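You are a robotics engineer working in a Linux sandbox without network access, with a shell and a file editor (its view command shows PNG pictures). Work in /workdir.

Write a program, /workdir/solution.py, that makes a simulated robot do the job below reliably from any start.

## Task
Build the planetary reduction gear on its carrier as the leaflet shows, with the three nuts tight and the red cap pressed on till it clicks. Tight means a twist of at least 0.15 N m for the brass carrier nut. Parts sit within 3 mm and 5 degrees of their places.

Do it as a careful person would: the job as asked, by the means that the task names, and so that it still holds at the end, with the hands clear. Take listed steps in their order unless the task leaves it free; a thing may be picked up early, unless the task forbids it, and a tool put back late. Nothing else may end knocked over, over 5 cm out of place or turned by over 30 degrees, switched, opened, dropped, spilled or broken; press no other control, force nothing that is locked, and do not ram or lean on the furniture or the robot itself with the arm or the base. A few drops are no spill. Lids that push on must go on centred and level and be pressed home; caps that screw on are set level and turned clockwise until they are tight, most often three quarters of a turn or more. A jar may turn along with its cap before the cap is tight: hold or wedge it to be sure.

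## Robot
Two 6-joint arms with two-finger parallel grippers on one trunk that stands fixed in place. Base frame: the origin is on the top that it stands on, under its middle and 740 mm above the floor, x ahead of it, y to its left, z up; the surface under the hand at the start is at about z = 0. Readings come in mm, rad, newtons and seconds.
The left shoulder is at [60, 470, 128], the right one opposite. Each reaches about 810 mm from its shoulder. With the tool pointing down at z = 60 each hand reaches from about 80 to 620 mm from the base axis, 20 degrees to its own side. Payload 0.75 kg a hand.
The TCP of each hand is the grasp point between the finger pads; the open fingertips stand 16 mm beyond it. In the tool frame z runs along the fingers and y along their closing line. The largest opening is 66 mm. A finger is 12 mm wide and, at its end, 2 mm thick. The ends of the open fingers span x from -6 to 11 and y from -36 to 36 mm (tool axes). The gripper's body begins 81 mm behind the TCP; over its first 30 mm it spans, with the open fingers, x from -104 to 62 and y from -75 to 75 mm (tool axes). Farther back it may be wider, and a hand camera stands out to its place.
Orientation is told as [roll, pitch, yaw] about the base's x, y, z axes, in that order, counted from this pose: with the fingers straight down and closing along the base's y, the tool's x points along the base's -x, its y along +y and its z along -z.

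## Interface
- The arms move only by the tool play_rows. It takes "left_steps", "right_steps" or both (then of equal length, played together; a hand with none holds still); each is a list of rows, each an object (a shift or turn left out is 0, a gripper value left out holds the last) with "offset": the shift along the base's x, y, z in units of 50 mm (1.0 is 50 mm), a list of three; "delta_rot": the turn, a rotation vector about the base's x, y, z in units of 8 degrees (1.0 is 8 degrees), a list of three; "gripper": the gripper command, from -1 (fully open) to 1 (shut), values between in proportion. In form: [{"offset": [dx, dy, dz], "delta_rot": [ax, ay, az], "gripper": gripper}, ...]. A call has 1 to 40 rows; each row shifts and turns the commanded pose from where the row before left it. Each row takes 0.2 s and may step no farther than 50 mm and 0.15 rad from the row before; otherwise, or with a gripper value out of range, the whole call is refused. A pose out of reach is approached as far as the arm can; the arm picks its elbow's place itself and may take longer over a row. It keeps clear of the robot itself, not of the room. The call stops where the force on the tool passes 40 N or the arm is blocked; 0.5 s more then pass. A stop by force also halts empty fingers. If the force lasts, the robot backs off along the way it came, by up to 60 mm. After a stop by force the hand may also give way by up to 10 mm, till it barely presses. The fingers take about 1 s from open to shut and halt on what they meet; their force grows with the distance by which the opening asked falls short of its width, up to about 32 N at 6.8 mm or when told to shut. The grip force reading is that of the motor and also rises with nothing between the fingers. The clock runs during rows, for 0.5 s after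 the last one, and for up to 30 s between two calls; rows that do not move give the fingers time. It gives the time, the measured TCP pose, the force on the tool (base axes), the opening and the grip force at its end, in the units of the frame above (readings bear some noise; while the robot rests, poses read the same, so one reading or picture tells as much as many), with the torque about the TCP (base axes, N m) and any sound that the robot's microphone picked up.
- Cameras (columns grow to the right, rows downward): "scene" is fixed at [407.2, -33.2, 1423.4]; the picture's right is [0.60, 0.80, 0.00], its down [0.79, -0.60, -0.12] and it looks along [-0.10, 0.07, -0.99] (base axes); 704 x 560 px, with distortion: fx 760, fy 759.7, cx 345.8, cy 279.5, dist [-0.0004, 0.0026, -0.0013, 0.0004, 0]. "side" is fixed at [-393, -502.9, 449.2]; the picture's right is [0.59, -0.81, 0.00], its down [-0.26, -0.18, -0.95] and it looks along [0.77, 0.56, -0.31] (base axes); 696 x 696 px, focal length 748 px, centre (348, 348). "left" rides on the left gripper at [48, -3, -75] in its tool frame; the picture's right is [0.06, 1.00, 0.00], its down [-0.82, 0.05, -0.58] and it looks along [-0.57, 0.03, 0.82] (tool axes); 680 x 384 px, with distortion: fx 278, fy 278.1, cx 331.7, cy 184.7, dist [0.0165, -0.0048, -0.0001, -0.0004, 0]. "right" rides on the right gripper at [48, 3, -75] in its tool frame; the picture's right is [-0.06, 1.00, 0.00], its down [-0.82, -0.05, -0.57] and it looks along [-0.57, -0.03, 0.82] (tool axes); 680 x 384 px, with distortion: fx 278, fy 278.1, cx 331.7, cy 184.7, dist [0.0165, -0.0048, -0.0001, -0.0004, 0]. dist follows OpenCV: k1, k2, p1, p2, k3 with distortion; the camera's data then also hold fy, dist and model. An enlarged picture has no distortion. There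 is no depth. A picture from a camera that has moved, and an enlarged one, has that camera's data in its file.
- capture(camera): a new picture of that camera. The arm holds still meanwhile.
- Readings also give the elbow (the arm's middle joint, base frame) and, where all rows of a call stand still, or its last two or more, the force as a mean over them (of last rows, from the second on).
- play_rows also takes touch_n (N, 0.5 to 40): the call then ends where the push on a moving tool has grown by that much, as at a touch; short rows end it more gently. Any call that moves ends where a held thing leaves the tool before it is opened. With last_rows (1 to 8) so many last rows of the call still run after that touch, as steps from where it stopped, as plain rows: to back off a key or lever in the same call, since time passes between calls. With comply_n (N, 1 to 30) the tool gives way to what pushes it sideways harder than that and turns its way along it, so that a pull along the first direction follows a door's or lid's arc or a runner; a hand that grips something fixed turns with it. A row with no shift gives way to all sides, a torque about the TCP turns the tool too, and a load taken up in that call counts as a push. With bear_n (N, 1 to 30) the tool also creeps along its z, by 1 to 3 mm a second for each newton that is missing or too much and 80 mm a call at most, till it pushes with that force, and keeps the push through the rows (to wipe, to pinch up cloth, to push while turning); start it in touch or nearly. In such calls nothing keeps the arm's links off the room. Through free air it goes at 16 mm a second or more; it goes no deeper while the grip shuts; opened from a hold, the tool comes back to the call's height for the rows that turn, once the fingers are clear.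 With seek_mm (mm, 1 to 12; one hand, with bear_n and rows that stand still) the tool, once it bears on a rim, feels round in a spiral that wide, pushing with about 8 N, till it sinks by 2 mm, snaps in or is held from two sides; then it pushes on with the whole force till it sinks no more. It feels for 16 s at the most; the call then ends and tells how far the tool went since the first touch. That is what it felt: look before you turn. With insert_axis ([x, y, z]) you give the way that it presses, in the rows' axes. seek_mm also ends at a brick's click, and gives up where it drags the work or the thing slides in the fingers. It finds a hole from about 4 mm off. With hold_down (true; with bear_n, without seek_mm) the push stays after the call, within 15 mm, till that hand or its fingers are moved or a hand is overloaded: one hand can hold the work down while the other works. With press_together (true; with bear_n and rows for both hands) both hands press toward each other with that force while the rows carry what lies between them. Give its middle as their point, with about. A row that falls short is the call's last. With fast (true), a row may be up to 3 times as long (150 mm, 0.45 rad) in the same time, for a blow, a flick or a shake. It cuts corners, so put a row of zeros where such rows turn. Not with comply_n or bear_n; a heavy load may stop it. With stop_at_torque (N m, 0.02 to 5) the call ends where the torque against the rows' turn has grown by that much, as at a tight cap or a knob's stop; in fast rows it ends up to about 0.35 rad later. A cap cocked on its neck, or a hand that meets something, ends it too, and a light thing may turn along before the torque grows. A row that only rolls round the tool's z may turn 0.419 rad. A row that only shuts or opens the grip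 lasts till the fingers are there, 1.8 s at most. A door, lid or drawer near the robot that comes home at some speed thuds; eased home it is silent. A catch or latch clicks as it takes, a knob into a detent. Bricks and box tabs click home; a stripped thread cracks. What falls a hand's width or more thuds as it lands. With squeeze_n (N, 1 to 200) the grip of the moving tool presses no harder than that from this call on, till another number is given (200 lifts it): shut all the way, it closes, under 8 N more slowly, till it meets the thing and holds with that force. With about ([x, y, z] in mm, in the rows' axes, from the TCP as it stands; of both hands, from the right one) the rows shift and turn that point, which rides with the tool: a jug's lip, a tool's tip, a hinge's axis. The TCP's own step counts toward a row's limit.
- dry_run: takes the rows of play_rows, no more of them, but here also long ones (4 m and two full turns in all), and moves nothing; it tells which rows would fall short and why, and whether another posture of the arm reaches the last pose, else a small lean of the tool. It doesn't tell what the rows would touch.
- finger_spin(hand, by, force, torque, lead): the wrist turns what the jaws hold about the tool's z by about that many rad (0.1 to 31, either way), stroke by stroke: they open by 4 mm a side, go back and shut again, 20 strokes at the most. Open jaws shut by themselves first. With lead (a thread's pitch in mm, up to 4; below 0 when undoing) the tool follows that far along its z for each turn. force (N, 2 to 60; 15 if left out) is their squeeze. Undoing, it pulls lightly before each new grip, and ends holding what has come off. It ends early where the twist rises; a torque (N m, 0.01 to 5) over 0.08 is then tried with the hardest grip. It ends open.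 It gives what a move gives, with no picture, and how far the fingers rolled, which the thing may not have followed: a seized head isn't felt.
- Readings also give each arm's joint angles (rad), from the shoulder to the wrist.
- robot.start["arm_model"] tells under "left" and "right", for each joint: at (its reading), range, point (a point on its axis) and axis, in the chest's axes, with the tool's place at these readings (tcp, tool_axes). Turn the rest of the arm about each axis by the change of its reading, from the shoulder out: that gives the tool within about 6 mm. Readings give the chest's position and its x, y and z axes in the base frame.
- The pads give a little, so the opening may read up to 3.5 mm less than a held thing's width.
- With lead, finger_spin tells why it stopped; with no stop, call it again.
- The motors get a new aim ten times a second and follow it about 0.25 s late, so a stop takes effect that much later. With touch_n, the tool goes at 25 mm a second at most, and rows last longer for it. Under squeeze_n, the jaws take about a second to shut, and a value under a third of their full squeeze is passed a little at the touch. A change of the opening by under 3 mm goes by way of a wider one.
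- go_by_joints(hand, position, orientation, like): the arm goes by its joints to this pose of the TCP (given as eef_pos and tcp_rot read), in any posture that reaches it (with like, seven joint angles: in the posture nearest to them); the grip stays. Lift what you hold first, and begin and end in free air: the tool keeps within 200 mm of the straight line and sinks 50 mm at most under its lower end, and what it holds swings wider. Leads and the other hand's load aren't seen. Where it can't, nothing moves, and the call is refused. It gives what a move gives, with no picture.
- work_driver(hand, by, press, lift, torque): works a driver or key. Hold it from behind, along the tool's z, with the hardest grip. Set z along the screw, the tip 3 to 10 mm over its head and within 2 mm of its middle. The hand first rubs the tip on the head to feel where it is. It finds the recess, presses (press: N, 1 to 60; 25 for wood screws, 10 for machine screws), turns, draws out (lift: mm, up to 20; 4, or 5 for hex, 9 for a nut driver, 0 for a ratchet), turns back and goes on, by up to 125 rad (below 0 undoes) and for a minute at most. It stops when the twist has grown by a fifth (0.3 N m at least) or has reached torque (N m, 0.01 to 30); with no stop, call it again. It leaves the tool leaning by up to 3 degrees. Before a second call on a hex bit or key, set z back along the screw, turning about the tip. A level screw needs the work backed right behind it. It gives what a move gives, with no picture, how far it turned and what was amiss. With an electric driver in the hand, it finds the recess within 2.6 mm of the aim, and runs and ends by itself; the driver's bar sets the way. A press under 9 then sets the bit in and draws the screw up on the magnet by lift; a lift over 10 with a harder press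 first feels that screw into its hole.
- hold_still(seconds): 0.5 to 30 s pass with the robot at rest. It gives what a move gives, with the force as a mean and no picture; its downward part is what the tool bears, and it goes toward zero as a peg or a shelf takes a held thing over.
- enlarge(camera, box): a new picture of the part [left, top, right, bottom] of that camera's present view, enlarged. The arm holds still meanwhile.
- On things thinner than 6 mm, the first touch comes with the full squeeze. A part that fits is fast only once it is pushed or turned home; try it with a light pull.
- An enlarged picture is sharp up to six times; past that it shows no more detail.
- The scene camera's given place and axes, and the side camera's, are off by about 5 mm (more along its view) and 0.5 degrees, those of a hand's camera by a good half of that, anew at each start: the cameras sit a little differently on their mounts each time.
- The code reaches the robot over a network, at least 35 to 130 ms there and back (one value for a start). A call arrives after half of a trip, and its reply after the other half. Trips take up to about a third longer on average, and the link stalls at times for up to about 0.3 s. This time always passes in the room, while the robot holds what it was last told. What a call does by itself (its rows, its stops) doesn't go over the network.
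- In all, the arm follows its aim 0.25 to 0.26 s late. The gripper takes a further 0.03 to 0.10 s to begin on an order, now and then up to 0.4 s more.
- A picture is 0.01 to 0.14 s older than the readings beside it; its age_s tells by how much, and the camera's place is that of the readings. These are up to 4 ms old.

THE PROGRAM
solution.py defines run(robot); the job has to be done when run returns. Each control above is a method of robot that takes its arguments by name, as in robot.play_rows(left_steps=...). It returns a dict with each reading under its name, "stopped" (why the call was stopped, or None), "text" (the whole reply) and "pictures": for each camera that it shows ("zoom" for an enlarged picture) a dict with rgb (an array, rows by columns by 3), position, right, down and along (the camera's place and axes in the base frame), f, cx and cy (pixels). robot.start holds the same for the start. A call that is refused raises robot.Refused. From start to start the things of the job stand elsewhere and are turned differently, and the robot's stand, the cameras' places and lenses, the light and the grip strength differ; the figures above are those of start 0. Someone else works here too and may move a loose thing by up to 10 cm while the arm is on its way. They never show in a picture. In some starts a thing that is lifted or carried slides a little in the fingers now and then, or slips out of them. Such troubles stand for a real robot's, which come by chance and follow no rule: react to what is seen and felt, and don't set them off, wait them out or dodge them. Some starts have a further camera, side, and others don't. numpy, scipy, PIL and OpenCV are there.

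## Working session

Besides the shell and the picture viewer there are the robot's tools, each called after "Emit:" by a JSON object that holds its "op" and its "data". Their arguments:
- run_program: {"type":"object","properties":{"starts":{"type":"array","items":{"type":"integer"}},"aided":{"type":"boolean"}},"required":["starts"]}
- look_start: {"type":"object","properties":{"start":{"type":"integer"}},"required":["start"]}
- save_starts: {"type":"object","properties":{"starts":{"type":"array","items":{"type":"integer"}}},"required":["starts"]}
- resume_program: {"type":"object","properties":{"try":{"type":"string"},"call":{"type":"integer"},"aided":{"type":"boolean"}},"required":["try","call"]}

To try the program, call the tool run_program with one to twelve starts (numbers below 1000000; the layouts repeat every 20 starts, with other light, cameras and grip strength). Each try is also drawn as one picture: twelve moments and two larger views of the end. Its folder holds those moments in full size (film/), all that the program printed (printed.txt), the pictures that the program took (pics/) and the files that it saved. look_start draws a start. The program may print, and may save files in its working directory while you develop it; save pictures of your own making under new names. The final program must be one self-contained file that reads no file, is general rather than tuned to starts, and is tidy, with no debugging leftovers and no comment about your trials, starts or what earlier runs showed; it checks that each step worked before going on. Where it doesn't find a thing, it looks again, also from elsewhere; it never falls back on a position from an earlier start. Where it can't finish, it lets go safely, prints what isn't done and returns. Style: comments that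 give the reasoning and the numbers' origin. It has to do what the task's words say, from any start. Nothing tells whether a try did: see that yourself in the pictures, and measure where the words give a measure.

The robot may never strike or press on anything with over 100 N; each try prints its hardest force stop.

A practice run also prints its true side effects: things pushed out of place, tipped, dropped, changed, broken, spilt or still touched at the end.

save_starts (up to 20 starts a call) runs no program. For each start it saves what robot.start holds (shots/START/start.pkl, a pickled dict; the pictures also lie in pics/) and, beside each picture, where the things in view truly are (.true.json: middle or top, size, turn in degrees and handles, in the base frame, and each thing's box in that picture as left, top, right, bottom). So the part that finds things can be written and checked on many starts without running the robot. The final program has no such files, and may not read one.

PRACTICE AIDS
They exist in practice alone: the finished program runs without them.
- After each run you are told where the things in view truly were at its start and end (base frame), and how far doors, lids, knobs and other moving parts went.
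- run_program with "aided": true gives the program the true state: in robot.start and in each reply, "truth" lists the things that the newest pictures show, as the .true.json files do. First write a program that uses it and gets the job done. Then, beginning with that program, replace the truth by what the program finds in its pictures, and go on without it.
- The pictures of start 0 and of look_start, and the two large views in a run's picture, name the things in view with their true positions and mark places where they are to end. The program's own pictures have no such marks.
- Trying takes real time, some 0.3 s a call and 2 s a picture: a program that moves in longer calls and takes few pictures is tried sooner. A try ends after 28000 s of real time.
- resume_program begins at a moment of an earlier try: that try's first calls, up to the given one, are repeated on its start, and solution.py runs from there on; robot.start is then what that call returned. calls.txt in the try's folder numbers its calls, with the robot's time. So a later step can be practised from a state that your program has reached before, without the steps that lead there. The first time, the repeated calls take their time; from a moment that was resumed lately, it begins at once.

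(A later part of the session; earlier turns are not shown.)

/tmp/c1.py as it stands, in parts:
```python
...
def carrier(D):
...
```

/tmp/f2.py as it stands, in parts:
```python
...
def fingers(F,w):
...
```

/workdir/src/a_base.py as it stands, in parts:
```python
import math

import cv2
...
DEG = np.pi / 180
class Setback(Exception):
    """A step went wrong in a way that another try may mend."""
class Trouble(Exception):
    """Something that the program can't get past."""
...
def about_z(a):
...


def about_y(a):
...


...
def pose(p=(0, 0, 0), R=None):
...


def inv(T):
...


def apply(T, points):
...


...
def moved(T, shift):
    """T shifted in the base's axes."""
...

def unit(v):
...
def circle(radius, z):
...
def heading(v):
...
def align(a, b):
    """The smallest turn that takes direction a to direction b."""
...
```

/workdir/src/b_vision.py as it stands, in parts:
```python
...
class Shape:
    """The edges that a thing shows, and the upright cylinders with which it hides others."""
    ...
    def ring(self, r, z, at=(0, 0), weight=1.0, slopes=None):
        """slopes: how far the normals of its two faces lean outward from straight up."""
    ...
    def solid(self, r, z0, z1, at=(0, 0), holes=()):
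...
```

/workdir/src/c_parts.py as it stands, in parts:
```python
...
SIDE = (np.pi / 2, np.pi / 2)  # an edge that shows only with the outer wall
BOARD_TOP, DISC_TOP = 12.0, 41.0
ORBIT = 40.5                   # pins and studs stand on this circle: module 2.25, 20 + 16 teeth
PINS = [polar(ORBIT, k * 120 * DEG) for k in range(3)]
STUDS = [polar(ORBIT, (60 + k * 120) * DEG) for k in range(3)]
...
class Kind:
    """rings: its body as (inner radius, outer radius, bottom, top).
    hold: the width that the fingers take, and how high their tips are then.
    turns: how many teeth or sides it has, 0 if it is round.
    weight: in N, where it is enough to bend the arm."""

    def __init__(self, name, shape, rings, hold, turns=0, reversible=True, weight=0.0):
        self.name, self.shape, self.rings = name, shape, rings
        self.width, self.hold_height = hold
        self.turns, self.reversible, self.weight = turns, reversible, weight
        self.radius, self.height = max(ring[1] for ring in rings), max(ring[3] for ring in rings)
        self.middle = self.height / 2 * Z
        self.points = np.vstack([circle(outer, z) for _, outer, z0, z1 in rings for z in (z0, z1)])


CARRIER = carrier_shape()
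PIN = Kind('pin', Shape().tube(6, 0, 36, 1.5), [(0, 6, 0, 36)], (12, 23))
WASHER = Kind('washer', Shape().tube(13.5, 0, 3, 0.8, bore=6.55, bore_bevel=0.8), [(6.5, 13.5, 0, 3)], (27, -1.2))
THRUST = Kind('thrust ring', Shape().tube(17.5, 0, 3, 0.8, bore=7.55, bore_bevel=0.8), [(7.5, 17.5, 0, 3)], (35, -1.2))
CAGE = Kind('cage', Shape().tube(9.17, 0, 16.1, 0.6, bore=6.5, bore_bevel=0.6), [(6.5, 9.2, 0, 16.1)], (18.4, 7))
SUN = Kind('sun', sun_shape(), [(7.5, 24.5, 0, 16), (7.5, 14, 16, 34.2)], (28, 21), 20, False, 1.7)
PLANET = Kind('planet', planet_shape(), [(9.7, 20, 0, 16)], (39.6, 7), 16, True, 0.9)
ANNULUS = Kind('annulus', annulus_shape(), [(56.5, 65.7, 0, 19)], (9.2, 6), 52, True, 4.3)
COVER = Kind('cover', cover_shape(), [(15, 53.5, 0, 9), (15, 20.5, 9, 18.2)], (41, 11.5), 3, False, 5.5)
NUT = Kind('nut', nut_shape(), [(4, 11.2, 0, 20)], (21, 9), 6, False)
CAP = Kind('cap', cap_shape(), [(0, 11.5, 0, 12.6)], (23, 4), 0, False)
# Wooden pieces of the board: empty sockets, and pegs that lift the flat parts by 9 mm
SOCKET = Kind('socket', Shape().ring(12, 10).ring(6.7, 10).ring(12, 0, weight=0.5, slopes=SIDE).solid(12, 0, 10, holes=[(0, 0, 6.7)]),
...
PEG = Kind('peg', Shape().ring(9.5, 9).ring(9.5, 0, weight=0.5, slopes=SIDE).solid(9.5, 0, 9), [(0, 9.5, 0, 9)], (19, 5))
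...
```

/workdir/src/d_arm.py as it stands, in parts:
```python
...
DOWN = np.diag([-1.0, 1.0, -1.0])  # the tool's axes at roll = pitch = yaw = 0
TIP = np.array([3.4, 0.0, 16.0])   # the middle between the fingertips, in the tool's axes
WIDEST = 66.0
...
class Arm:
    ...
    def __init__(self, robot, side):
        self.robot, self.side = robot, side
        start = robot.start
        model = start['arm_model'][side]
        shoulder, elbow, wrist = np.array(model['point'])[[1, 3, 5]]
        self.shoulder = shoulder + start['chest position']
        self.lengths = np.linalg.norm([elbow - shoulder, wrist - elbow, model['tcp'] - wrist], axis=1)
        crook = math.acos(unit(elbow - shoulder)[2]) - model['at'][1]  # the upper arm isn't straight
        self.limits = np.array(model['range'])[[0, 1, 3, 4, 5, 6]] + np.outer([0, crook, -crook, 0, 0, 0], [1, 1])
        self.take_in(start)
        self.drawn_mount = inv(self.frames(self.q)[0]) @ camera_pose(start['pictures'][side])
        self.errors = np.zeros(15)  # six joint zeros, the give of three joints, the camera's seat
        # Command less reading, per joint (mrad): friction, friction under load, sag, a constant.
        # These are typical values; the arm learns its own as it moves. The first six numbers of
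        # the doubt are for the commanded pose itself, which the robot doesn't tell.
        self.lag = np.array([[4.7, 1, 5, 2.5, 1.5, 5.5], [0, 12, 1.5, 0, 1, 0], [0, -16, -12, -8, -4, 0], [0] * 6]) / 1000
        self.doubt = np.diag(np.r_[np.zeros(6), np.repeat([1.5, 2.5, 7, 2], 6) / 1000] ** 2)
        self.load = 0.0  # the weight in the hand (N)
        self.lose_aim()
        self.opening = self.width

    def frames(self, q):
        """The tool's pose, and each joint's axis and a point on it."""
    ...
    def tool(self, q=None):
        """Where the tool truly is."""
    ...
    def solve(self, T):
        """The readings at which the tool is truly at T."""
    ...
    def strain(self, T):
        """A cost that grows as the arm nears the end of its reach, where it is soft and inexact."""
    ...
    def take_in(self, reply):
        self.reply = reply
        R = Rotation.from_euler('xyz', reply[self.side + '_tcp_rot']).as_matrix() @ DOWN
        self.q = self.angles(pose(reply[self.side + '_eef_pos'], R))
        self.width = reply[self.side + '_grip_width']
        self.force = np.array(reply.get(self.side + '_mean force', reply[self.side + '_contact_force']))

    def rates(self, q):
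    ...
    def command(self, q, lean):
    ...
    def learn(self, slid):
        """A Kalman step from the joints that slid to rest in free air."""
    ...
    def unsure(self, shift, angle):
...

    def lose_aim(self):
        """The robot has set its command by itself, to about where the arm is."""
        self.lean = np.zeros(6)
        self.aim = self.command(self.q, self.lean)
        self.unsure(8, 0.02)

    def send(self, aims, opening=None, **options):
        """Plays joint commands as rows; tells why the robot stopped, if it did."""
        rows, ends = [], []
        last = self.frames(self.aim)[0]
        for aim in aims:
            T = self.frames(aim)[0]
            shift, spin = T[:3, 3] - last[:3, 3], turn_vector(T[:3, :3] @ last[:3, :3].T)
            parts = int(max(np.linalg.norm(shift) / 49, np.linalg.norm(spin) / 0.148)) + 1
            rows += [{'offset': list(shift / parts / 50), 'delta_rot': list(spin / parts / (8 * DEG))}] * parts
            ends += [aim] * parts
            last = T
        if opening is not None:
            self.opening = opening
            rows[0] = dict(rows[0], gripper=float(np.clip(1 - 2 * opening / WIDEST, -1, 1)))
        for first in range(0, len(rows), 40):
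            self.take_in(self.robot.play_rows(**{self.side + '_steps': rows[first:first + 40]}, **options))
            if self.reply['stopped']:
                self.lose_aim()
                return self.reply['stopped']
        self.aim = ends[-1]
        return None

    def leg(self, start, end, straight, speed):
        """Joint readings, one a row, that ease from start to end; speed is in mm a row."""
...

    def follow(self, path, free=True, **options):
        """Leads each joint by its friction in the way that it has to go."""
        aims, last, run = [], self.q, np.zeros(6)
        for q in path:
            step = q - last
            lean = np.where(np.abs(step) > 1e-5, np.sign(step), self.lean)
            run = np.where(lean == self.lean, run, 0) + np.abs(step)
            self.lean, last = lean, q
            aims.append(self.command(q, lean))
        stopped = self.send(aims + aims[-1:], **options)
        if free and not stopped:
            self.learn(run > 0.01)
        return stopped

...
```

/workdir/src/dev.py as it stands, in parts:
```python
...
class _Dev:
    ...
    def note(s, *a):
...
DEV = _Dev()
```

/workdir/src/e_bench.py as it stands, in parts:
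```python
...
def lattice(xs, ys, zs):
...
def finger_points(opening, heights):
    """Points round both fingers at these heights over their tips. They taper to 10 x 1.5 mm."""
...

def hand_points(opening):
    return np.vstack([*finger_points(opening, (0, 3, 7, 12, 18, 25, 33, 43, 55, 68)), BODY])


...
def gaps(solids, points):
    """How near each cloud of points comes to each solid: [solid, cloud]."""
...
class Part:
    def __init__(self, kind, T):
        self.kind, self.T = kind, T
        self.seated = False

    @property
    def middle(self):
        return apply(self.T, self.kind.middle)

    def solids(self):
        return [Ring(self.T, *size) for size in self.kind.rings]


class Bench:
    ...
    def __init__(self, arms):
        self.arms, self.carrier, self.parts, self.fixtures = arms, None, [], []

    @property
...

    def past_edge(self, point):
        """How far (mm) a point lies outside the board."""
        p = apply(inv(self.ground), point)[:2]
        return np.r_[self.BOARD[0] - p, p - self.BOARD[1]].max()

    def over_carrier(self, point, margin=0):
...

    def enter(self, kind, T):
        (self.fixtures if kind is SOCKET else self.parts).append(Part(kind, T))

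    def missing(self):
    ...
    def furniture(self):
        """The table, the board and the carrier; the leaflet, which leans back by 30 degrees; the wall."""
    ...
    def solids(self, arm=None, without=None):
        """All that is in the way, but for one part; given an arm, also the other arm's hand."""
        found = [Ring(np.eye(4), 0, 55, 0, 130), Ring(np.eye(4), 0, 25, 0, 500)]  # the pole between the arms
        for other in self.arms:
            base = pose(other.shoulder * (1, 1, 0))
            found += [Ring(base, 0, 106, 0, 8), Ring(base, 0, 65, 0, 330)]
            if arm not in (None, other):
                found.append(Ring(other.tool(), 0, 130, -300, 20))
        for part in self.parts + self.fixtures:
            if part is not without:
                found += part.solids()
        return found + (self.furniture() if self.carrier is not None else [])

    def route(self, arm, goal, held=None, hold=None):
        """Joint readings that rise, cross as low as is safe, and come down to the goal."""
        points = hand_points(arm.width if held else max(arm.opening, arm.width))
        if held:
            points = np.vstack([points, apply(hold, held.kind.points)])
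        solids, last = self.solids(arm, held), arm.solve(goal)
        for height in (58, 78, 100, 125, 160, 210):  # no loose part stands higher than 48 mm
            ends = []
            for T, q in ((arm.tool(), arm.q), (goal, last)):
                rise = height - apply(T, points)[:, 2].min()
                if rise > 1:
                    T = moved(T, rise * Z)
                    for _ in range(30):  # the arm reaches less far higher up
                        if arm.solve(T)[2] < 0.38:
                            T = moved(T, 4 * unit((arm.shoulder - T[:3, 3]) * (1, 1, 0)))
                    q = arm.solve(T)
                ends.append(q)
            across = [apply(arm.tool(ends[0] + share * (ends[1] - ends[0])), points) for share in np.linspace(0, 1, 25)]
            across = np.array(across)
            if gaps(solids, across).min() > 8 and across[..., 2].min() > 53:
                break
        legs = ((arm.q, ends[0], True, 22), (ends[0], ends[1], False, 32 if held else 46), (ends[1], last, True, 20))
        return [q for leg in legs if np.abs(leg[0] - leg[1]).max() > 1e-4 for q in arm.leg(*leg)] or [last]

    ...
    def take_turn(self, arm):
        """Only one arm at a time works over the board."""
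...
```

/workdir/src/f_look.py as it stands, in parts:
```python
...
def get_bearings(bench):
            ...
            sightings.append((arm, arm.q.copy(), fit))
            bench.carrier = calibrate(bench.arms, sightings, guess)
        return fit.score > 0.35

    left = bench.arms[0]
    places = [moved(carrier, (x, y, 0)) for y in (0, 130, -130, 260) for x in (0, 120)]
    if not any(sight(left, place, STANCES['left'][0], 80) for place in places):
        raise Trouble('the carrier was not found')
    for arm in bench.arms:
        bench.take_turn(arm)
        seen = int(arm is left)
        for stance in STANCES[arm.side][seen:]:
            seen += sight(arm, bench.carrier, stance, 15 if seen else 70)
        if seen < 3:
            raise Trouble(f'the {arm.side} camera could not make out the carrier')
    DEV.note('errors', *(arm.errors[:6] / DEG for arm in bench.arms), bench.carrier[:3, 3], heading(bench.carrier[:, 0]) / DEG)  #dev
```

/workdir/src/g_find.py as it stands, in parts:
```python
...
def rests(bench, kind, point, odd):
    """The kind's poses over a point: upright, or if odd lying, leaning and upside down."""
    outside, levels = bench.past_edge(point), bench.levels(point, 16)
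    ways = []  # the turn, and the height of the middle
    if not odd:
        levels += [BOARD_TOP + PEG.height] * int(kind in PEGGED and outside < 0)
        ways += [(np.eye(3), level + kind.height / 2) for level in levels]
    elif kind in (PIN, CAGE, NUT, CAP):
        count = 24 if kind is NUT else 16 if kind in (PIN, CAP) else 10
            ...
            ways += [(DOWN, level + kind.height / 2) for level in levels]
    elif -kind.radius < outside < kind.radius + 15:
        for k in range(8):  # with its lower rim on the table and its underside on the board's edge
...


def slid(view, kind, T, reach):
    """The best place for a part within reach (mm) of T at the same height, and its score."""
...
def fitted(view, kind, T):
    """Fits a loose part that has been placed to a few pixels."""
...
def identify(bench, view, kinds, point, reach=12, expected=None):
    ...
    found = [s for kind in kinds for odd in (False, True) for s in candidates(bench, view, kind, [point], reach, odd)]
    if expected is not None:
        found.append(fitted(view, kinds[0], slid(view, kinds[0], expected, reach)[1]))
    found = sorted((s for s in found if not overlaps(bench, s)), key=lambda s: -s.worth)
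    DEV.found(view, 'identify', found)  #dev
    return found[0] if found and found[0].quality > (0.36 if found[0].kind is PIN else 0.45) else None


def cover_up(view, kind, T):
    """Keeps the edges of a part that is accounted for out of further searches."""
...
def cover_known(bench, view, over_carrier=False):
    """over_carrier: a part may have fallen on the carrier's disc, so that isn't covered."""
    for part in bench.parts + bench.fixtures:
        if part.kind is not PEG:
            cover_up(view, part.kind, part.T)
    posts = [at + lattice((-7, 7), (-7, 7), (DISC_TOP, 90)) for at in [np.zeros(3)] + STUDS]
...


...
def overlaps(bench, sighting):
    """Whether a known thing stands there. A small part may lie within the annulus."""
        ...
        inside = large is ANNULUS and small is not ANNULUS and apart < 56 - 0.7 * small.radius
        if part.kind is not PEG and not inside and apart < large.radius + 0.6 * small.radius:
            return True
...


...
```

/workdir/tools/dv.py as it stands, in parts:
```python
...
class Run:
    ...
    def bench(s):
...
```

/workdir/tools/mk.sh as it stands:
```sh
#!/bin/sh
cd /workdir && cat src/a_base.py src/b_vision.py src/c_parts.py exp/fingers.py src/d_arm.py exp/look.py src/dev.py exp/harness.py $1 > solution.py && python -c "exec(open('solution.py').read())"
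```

View /workdir/view/a.png

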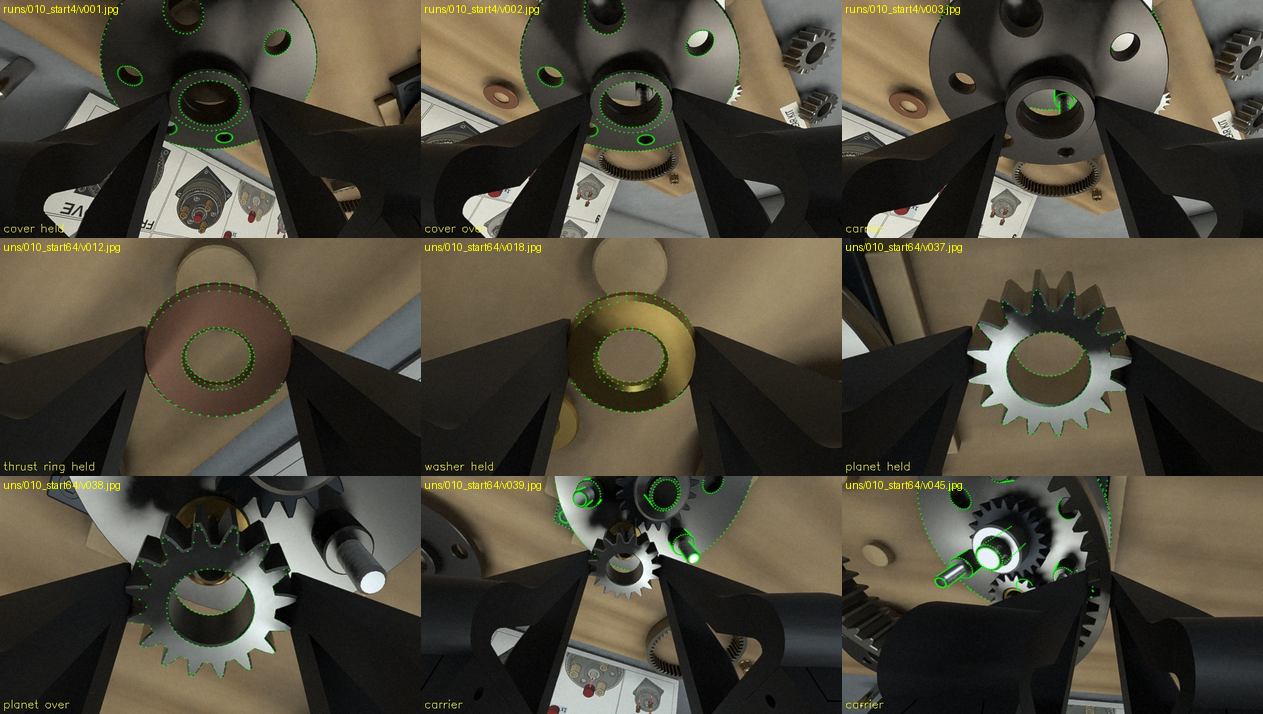

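```bash
cd /workdir && cp -r src /tmp/src_ctx3 && python - <<'E'
import re
def sub(f,a,b,n=1):
    s=open(f).read(); assert s.count(a)>=1,(f,a); open(f,'w').write(s.replace(a,b) if n==0 else s.replace(a,b,n))
f='src/c_parts.py'
sub(f,'''    turns: how many teeth or sides it has, 0 if it is round.
    weight: in N, where it is enough to bend the arm."""

    def __init__(self, name, shape, rings, hold, turns=0, reversible=True, weight=0.0):
        self.name, self.shape, self.rings = name, shape, rings
        self.width, self.hold_height = hold
''','''    hold: the width that the fingers take, how high their tips are then, and how far (rad) they
    may slant across the part when it is fitted.
    turns: how many teeth or sides it has, 0 if it is round.
    weight: in N, where it is enough to bend the arm."""

    def __init__(self, name, shape, rings, hold, turns=0, reversible=True, weight=0.0):
        self.name, self.shape, self.rings = name, shape, rings
        self.width, self.hold_height, self.slant = hold
''')
sub(f,'''    hold: the width that the fingers take, and how high their tips are then.\n''','')
for a,b in (('(12, 23))','(12, 23, 0.5))'),('(27, -1.2))','(27, -1.2, 0.5))'),('(35, -1.2))','(35, -1.2, 0.5))'),('(18.4, 7))','(18.4, 7, 0.5))'),('(28, 21), 20','(28, 21, 0.5), 20'),
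  ('(39.6, 7), 16','(39.6, 7, 0.33), 16'),('(9.2, 6), 52','(9.2, 6, 0.17), 52'),('(41, 11.5), 3','(41, 11.5, 0.5), 3'),('(21, 9), 6','(19.5, 10, 0), 6'),('(23, 4), 0','(23, 4, 0.33), 0')): sub(f,a,b)
s=open(f).read(); i=s.index('# Wooden pieces')
open(f,'w').write(s[:i]+'''# The board has three empty wooden sockets, and pegs that lift the flat parts.
SOCKET = Kind('socket', Shape().ring(12, 10).ring(6.7, 10).ring(12, 0, weight=0.5, slopes=SIDE).solid(12, 0, 10, holes=[(0, 0, 6.7)]),
              [(6.7, 12, 0, 10)], (24, 5, 0))
KIT = {ANNULUS: 1, COVER: 1, SUN: 1, PLANET: 3, THRUST: 1, WASHER: 3, NUT: 3, CAP: 1, CAGE: 3, PIN: 3, SOCKET: 3}
PEGGED = (WASHER, THRUST, COVER)
''')
sub(f,'BOARD_TOP, DISC_TOP = 12.0, 41.0','BOARD_TOP, PEG_TOP, DISC_TOP = 12.0, 21.0, 41.0')

f='src/d_arm.py'
sub(f,'''        self.load = 0.0  # the weight in the hand (N)
''','''        self.load = 0.0                    # what pulls the hand down (N); below 0 it presses
        self.held, self.hold = None, None  # the kind of part in the hand, and its pose in the tool's axes
''')
sub(f,'''        self.take_in(start)
''','''        self.heard = ''
        self.take_in(start)
''')
sub(f,'''        self.force = np.array(reply.get(self.side + '_mean force', reply[self.side + '_contact_force']))
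''','''        self.heard += str(reply.get('heard', ''))
''')
sub(f,'''    def lose_aim(self):''','''    def bear(self, load):
        self.unsure(0.4 * abs(load - self.load), 0)
        self.load = load

    def lose_aim(self):''')
sub(f,'''    def send(self, aims, opening=None, **options):
        """Plays joint commands as rows; tells why the robot stopped, if it did."""
''','''    def play(self, rows, **options):
        try:
            self.take_in(self.robot.play_rows(**{self.side + '_steps': rows}, **options))
        except self.robot.Refused as refusal:
            raise Setback(f'a move was refused: {refusal}') from refusal
        if self.reply['stopped']:
            self.lose_aim()
            raise Setback(self.reply['stopped'])

    def send(self, aims, opening=None):
        """Plays joint commands as rows."""
''')
sub(f,'''        rows, ends = [], []
        last =''','''        rows = []
        last =''')
sub(f,'''            ends += [aim] * parts
''','')
sub(f,'''            self.take_in(self.robot.play_rows(**{self.side + '_steps': rows[first:first + 40]}, **options))
            if self.reply['stopped']:
                self.lose_aim()
                return self.reply['stopped']
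        self.aim = ends[-1]
        return None
''','''            self.play(rows[first:first + 40])
        self.aim = aims[-1]
''')
s=open(f).read(); i=s.index('    def follow(')
open(f,'w').write(s[:i]+'''    def follow(self, path, free=True, opening=None):
        """Leads each joint by its friction in the way that it has to go. free: nothing is touched."""
        aims, last, run = [], self.q, np.zeros(6)
        for q in path:
            step = q - last
            lean = np.where(np.abs(step) > 1e-5, np.sign(step), self.lean)
            run = np.where(lean == self.lean, run, 0) + np.abs(step)
            self.lean, last = lean, q
            aims.append(self.command(q, lean))
        self.send(aims + aims[-1:], opening)
        if free:
            self.learn(run > 0.008)

    def move(self, T, speed=30.0, straight=True, **options):
        self.follow(self.leg(self.q, self.solve(T), straight, speed), **options)

    def miss(self, T):
        return self.tool()[:3, 3] - T[:3, 3]

    def settle(self, T, tolerance, tries=3):
        """Brings the tool to T within the tolerance (mm). Joints stick in small corrections, so
        each new try takes a run-up from above and from one side."""
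        self.move(T, 8)
        run_up = self.solve(moved(T, 6 * Z + 4 * unit(np.cross(Z, T[:3, 3] - self.shoulder))))
        for _ in range(tries):
            DEV.note('  settle', self.miss(T))  #dev
            if np.linalg.norm(self.miss(T) * (1, 1, 0.5)) < tolerance:
                return
            self.follow(self.leg(self.q, run_up, True, 8)[1:] + self.leg(run_up, self.solve(T), True, 8))
        DEV.note('  settle', self.miss(T), 'gave up')  #dev
        if np.linalg.norm(self.miss(T)) > 3.5:
            raise Setback('the hand did not get to its place')

    def relax(self):
        """Takes away any push that the hand has on what it touches."""
        self.bear(0)
        self.follow([self.q], free=False)

    def grip(self, opening):
        self.send([self.aim], opening)

    def roll(self, angle, step=0.4, torque=None):
        """Turns the last joint alone, by step a row. Tells whether it met the torque (N m)."""
        count = max(int(np.ceil(abs(angle) / step)), 1)
        row = {'delta_rot': list(self.frames(self.aim)[0][:3, 2] * angle / count / (8 * DEG))}
        try:
            self.play([row] * count + [{}], **({'stop_at_torque': torque} if torque else {}))
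        except Setback as stop:
            if torque and 'torque' in str(stop):
                return True
            raise
        self.aim = self.aim + (0, 0, 0, 0, 0, angle)
        self.lean[5] = np.sign(angle)
        return False
''')

f='src/e_bench.py'
sub(f,'''    def __init__(self, kind, T):
        self.kind, self.T = kind, T
        self.seated = False
''','''    def __init__(self, kind, T, seated=False):
        self.kind, self.T, self.seated = kind, T, seated
''')
sub(f,'''        self.arms, self.carrier, self.parts, self.fixtures = arms, None, [], []
''','''        self.arms, self.active, self.carrier = arms, arms[0], None
        self.parts, self.sockets, self.pegs = [], [], []
        self.spurned = []  # poses of the tool in which something failed
''')
sub(f,'''    def enter(self, kind, T):
        (self.fixtures if kind is SOCKET else self.parts).append(Part(kind, T))
''','''    def enter(self, kind, T, seated=False):
        part = Part(kind, T, seated)
        (self.sockets if kind is SOCKET else self.parts).append(part)
        return part

    def seated(self, *kinds):
        return [part for part in self.parts if part.seated and (part.kind in kinds or not kinds)]
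''')
sub(f,'self.fixtures','self.sockets',0)
sub(f,'''        return found + (self.furniture()''','''        return found + self.pegs + (self.furniture()''')
s=open(f).read(); i=s.index('    def route(')
open(f,'w').write(s[:i]+'''    def route(self, arm, goal, opening):
        """Joint readings that rise, cross as low as is safe, and come down to the goal."""
        points = hand_points(max(opening or 0, arm.width))
        if arm.held:
            points = np.vstack([points, apply(arm.hold, arm.held.points)])
        solids, last, routes = self.solids(arm), arm.solve(goal), []
        for height in (58, 78, 100, 125, 160, 210):  # no loose part stands higher than 48 mm
            ends = []
            for T, q in ((arm.tool(), arm.q), (goal, last)):
                rise = height - apply(T, points)[:, 2].min()
                if rise > 1:
                    T = moved(T, rise * Z)
                    for _ in range(30):  # the arm reaches less far higher up
                        if arm.solve(T)[2] < 0.38:
                            T = moved(T, 4 * unit((arm.shoulder - T[:3, 3]) * (1, 1, 0)))
                    q = arm.solve(T)
                ends.append(q)
            across = np.array([apply(arm.tool(ends[0] + share * (ends[1] - ends[0])), points) for share in np.linspace(0, 1, 25)])
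            routes.append((min(gaps(solids, across).min(), across[..., 2].min() - 45), ends))
            if routes[-1][0] > 8:
                break
        room, ends = max(routes, key=lambda route: route[0])
        if room < 8: DEV.note('tight route', room)  #dev
        legs = ((arm.q, ends[0], True, 22), (ends[0], ends[1], False, 32 if arm.held else 46), (ends[1], last, True, 20))
        return [q for leg in legs if np.abs(leg[0] - leg[1]).max() > 1e-4 for q in arm.leg(*leg)] or [last]

    def travel(self, arm, goal, opening=None):
        """Only one arm at a time works over the board."""
        for other in self.arms:
            if other is not arm:
                self.park(other)
        self.active = arm
        arm.follow(self.route(arm, goal, opening), opening=opening)

    def park(self, arm):
        side = np.sign(arm.shoulder[1])
        goal = pose((320, 410 * side, 230), about_z(-0.25 * side) @ DOWN)
        if np.linalg.norm(arm.miss(goal)) > 40:
            self.active = arm
            arm.follow(self.route(arm, goal, None))
''')
f='src/f_look.py'
sub(f,'''    for arm in bench.arms:
        bench.take_turn(arm)
        seen''','''    for arm, other in (bench.arms, bench.arms[::-1]):
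        bench.park(other)
        seen''')
f='src/g_find.py'
sub(f,'''            bench.take_turn(arm)
            bench.travel(arm, T, opening=WIDEST)''','''            bench.travel(arm, T, WIDEST)''')
sub(f,'''    if not odd:
        levels += [BOARD_TOP + PEG.height] * int(kind in PEGGED and outside < 0)
        ways += [(np.eye(3), level + kind.height / 2) for level in levels]
    elif kind in (PIN, CAGE, NUT, CAP):''','''    if kind in PEGGED:  # off its peg is odd for these
        ways += [(np.eye(3), level + kind.height / 2) for level in (levels if odd else [PEG_TOP] * int(outside < 0))]
    elif not odd:
        ways += [(np.eye(3), level + kind.height / 2) for level in levels]
    if odd and kind in (PIN, CAGE, NUT, CAP):''')
sub(f,'    elif -kind.radius < outside','    elif odd and -kind.radius < outside')
sub(f,'[BOARD_TOP + PEG.height]','[PEG_TOP]')
sub(f,'''    for part in bench.parts + bench.fixtures:
        if part.kind is not PEG:
            cover_up(view, part.kind, part.T)''','''    for part in bench.parts + bench.sockets:
        cover_up(view, part.kind, part.T)''')
sub(f,'bench.fixtures','bench.sockets',0)
sub(f,'if part.kind is not PEG and not inside','if not inside')
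sub(f,'''    if expected is not None:
        found.append(fitted(view, kinds[0], slid(view, kinds[0], expected, reach)[1]))
    found = sorted((s for s in found if not overlaps(bench, s)), key=lambda s: -s.worth)
''','''    found = [s for s in found if not overlaps(bench, s)]
    if expected is not None:
        found.append(fitted(view, kinds[0], slid(view, kinds[0], expected, reach)[1]))
    found.sort(key=lambda s: -s.worth)
''')
E
cat > src/h_plan.py <<'E'


# --------------------------------------------------------------------------------------------
# Planning: which hand takes a part and how, and whether it has to be set down on the way
# --------------------------------------------------------------------------------------------

class Seat:
    """A part's place on the carrier, and the heights above it at which the part may catch.

    guide: the kind that it slides over, which has some play of its own.
    floor: how high over the disc the fingertips stop; a flat ring slides the rest by itself."""

    def __init__(self, kind, at, height, catches, guide=None, floor=0.7):
        self.kind, self.at, self.height, self.catches = kind, np.array(at, float), height, catches
        self.guide, self.floor = guide, DISC_TOP + floor

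    def phase(self, bench):
        """The turn that the part must have on the carrier; None if any will do."""
        def meshed(gear):
            T = inv(bench.carrier) @ gear.T
            if gear.kind is SUN:  # a tooth of one faces a gap of the other
                line = heading(self.at)
                return line + np.pi + np.pi / 16 - (heading(T[:, 0]) - line) * 20 / 16
            line = heading(T[:, 3])
            return line + np.pi / 52 + (heading(T[:, 0]) - line - np.pi) * 16 / 52

        if self.kind in (PLANET, ANNULUS):
            phases = np.array([meshed(gear) for gear in bench.seated(SUN if self.kind is PLANET else PLANET)])
            return float(np.angle(np.exp(1j * self.kind.turns * phases).sum())) / self.kind.turns
        return 0.0 if self.kind is COVER else None

    def poses(self, bench):
        at, phase = self.at, self.phase(bench)
        for guide in bench.seated(self.guide) if self.guide else []:
            offset = (apply(inv(bench.carrier), guide.middle) - self.at) * (1, 1, 0)
            if np.linalg.norm(offset) < 3:
                at = self.at + 0.7 * offset  # it is measured to a third of its play
        count = 72 if phase is None else self.kind.turns
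        return [bench.carrier @ pose(at + self.height * Z, about_z((phase or 0) + 2 * np.pi * k / count)) for k in range(count)]


THREAD_START = 36.0  # the height at which a nut that is put on its stud comes to rest
LEAFLET = [*(Seat(PIN, at, -10, (10,)) for at in PINS),
           Seat(THRUST, (0, 0, 0), 0.5, (48,), floor=6),  # the pins and studs crowd the fingers
           *(Seat(WASHER, at, 0.5, (25.5,), PIN) for at in PINS),
           *(Seat(CAGE, at, 3.5, (22.5,), PIN) for at in PINS),
           Seat(SUN, (0, 0, 0), 3.5, (45,)),
           *(Seat(PLANET, at, 3.5, (22.5, 16), CAGE) for at in PINS),
           Seat(ANNULUS, (0, 0, 0), 0.5, (19,)),
           Seat(COVER, (0, 0, 0), 19.8, (22.4, 17.7, 6)),
           *(Seat(NUT, at, THREAD_START, (6.4,)) for at in STUDS),
           Seat(CAP, (0, 0, 0), 40, (8,))]


def cheapest(options, dear):
    """The least total and its option. Each option begins with a first part of its cost; the rest
    is dear to work out, so that is done only while the option can still win."""
    best = (np.inf, None)
    for option in sorted(options, key=lambda option: option[0]):
        if option[0] >= best[0]:
            break
        total = option[0] + dear(*option[1:])
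        if total < best[0]:
            best = (total, option[1:])
    return best


def effort(bench, arm, G):
    """A cost for a stretched arm, a tilted tool, and a pose like one that has failed."""
    cost = arm.strain(G) + math.acos(min(-G[2, 2], 1.0)) ** 2
    for step in (step_between(G, failed) for failed in bench.spurned):
        cost += 3 * math.exp(-step[:3] @ step[:3] / 40 ** 2 - step[3:] @ step[3:] / 0.5 ** 2)
    return cost


def crowding(solids, G, opening):
    """A cost for what stands close to the hand. Fingertips may just brush the surface below."""
    room = gaps(solids, apply(G, hand_points(opening)))
    return np.inf if room.min() < -1.4 else float(2 * np.exp(-room / 2.5).sum())


def upward(G):
    """The steepest way off a part that keeps it midway between the fingers."""
    return unit(Z - G[2, 1] * G[:3, 1])


def raised(G, height):
    """G moved upward till the open hand is above this height."""
    return moved(G, max(height - apply(G, hand_points(WIDEST))[:, 2].min(), 0) * Z)


def lookout(bench, part, G):
    """Where the hand stands for a last look at a part that it is to take at G."""
    clear = DISC_TOP + 54 if bench.over_carrier(G[:3, 3], 25) else 54
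    return raised(G @ pose(-15 * Z), max(clear, apply(part.T, part.kind.points)[:, 2].max() + 20))


def grasps(part):
    """Poses of the tool on a part, each with the part's pose in the tool's axes and the fingers' slant."""
    kind, T = part.kind, part.T
    steep = abs(T[2, 2]) > 0.6
    if steep and kind in (PLANET, NUT):  # on two pairs of teeth, or on two flats
        spins_ = (np.arange(kind.turns) + 0.5 * (kind is PLANET)) * 2 * np.pi / kind.turns
    else:
        T = pose(T[:3, 3], about_z(heading(T[:, 2])) @ about_y(math.acos(np.clip(T[2, 2], -1, 1)))) if not kind.turns or not steep else T
        spins_ = np.arange(24) * 15 * DEG if steep else (0, np.pi)
    ends = [T] + [T @ pose(kind.height * Z, DOWN)] * int(kind.reversible and T[2, 2] < 0.6)
    slants = np.arange(-20, 20) * 9 * DEG
    if T[2, 2] > 0.6:
        slants = slants[np.abs(slants) < max(kind.slant, 0.5 * (kind.radius < 12)) + 0.01]
    found = []
    for slant in slants:
        across = abs(math.sin(slant))  # a slanted fingertip hangs one corner lower
        for spin in spins_:
            R = about_z(spin) @ about_y(slant) @ DOWN
            tips = (kind.hold_height + 3 * across) * Z + 61 * R[:, 1] * (kind is ANNULUS)  # that one by its rim
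            grasp = pose(tips - R @ ((TIP - 1.5 * across * Z) * (kind is not NUT or slant != 0, 1, 1)), R)
            found += [(end @ grasp, end, slant) for end in ends if (end[:3, :3] @ R)[2, 2] < -0.55]
    return [(G, inv(G) @ end, slant) for G, end, slant in found]


def best_grasp(bench, part, arms, onward):
    """The cost, and (arm, tool's pose, hold, opening). onward gives the cost of all that follows."""
    solids, options = bench.solids(without=part), []
    for G, hold, slant in grasps(part):
        for arm in arms:
            cost = effort(bench, arm, G)
            if np.isfinite(cost):
                cost += onward(arm, G, hold, slant)
                options += [(cost + extra, arm, G, hold, part.kind.width + gap) for gap, extra in ((14, 0), (8, 0.7))]

    def dear(arm, G, hold, opening):
        return crowding(solids, G, opening) + 0.3 * arm.strain(lookout(bench, part, G))

    return cheapest(options, dear)


def clear_spots(bench, arm, kind):
    """Some flat, free places that this arm reaches, and the arm that fits the parts too; with a cost."""
    def reach(other, point):
        return other.strain(pose(point + 30 * Z, about_z(heading(point - other.shoulder)) @ DOWN))

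    solids, spots = bench.solids(), []
    radius = max(kind.radius + 10, 36)
    probe = np.vstack([circle(r, 6) for r in np.arange(radius, 0, -12)])
    for point in bench.carrier[:3, 3] * (1, 1, 0) + lattice(np.arange(-200, 181, 20), np.arange(-220, 241, 20), (0,)):
        levels = bench.levels(point, kind.radius + 12)
        if len(levels) == 1 and np.linalg.norm(point) > 150:  # the hand turns clear of the pole
            point = point + levels[0] * Z
            spots.append((reach(arm, point) + reach(bench.fitter, point), point))
    chosen = []
    for cost, point in sorted(spots, key=lambda spot: spot[0]):
        if np.isfinite(cost) and len(chosen) < 6 and all(np.linalg.norm(point - other) > 55 for _, other in chosen) \
                and not bench.over_carrier(point, 60) and gaps(solids, point + probe).min() > 4:
            chosen.append((reach(bench.fitter, point), point))
    return chosen


def placing(kind, T, hold, floor):
    """The tool's pose that has a part at T, and how far above it the fingertips have to stay."""
    G = T @ inv(hold)
    return G, max(floor - apply(G, finger_points(kind.width, (0,)))[..., 2].min(), 0)


def best_put(bench, arm, seat, hold, spots):
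    """The cost, and (the part's next pose, the height of the surface there; None in its seat)."""
    kind, solids, options = seat.kind, bench.solids(), []
    slant = math.atan2(hold[0, 2], -hold[2, 2])

    def distant(other):  # the longer the arm's stretch, the less exact it is
        return 3 * (np.linalg.norm(bench.carrier[:3, 3] - other.shoulder) / 600) ** 2

    def offer(cost, T, level):
        G, lift = placing(kind, T, hold, seat.floor if level is None else level + 0.5)
        if kind is NUT and level is None:  # the wrist needs room for the first turn
            cost += 0.5 * (arm.solve(G)[5] + 2.2) ** 2 * (arm.solve(G)[5] > -2.2)
        options.append((cost + effort(bench, arm, G), T, level, moved(G, lift * Z)))

    if abs(slant) < kind.slant + 0.1:
        for T in seat.poses(bench):
            offer(distant(arm) + 4 * slant ** 2, T, None)
    for quarters in range(-2, 3):  # upright, or part of the way there
        pitch = slant - quarters * np.pi / 2
        if abs(pitch) < 1.0 and (quarters == 0 or kind.radius < 12):
            for yaw in np.arange(12) * 30 * DEG:
                R = about_z(yaw) @ about_y(pitch) @ DOWN @ hold[:3, :3]
                R = align(R[:, 2], unit(R[:, 2] * ((1, 1, 0) if quarters % 2 else Z))) @ R
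                base = -(R @ kind.middle) * (1, 1, 0) - (kind.points @ R[2]).min() * Z
                for cost, spot in spots:
                    offer(2.5 + cost + distant(bench.fitter) + 5 * abs(quarters), pose(spot + base, R), spot[2])

    def dear(T, level, G):
        cost = crowding(solids, G, kind.width + 6) + 0.3 * arm.strain(raised(G, 54 if level is not None else DISC_TOP + 54))
        if T[2, 2] < 0.6 and np.isfinite(cost):  # it must be possible to turn it further from there
            limit = math.acos(max(T[2, 2], -1)) - 0.5
            cost += best_grasp(bench, Part(kind, T), bench.arms, lambda *grasp: 9 * (abs(grasp[3]) > limit))[0]
        return cost

    cost, best = cheapest(options, dear)
    return cost, best and best[:2]


def plan(bench, seat):
    """The loose part that is easiest to bring to the seat, and the grasp for it."""
    spots = {arm: clear_spots(bench, arm, seat.kind) for arm in bench.arms}
    known = {}

    def onward(arm, _, hold, slant):
        if (arm, slant) not in known:
            known[arm, slant] = best_put(bench, arm, seat, hold, spots[arm])[0]
        return known[arm, slant]

    plans = [(*best_grasp(bench, part, bench.arms, onward), part) for part in bench.parts if part.kind is seat.kind and not part.seated]
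    cost, grasp, part = min(plans, key=lambda found: found[0])
    DEV.note('plan', seat.kind.name, [round(float(p[0]), 1) for p in plans], part.middle)  #dev
    if not np.isfinite(cost):
        raise Trouble(f'no hand can get at the {seat.kind.name}')
    return part, grasp
E
python - <<'E'
f='/workdir/src/e_bench.py'; s=open(f).read()
s=s.replace('''    def past_edge(self, point):''','''    @property
    def fitter(self):
        """The arm that is nearer to the carrier."""
        return min(self.arms, key=lambda arm: np.linalg.norm(arm.shoulder - self.carrier[:3, 3]))

    def past_edge(self, point):''')
s=s.replace('''def hand_points(opening):
''','''@functools.lru_cache(64)
def hand_points(opening):
''')
open(f,'w').write(s)
f='/workdir/src/a_base.py'; s=open(f).read(); open(f,'w').write(s.replace('import math\n','import functools\nimport math\n',1))
E
```

```text
(no output)
```

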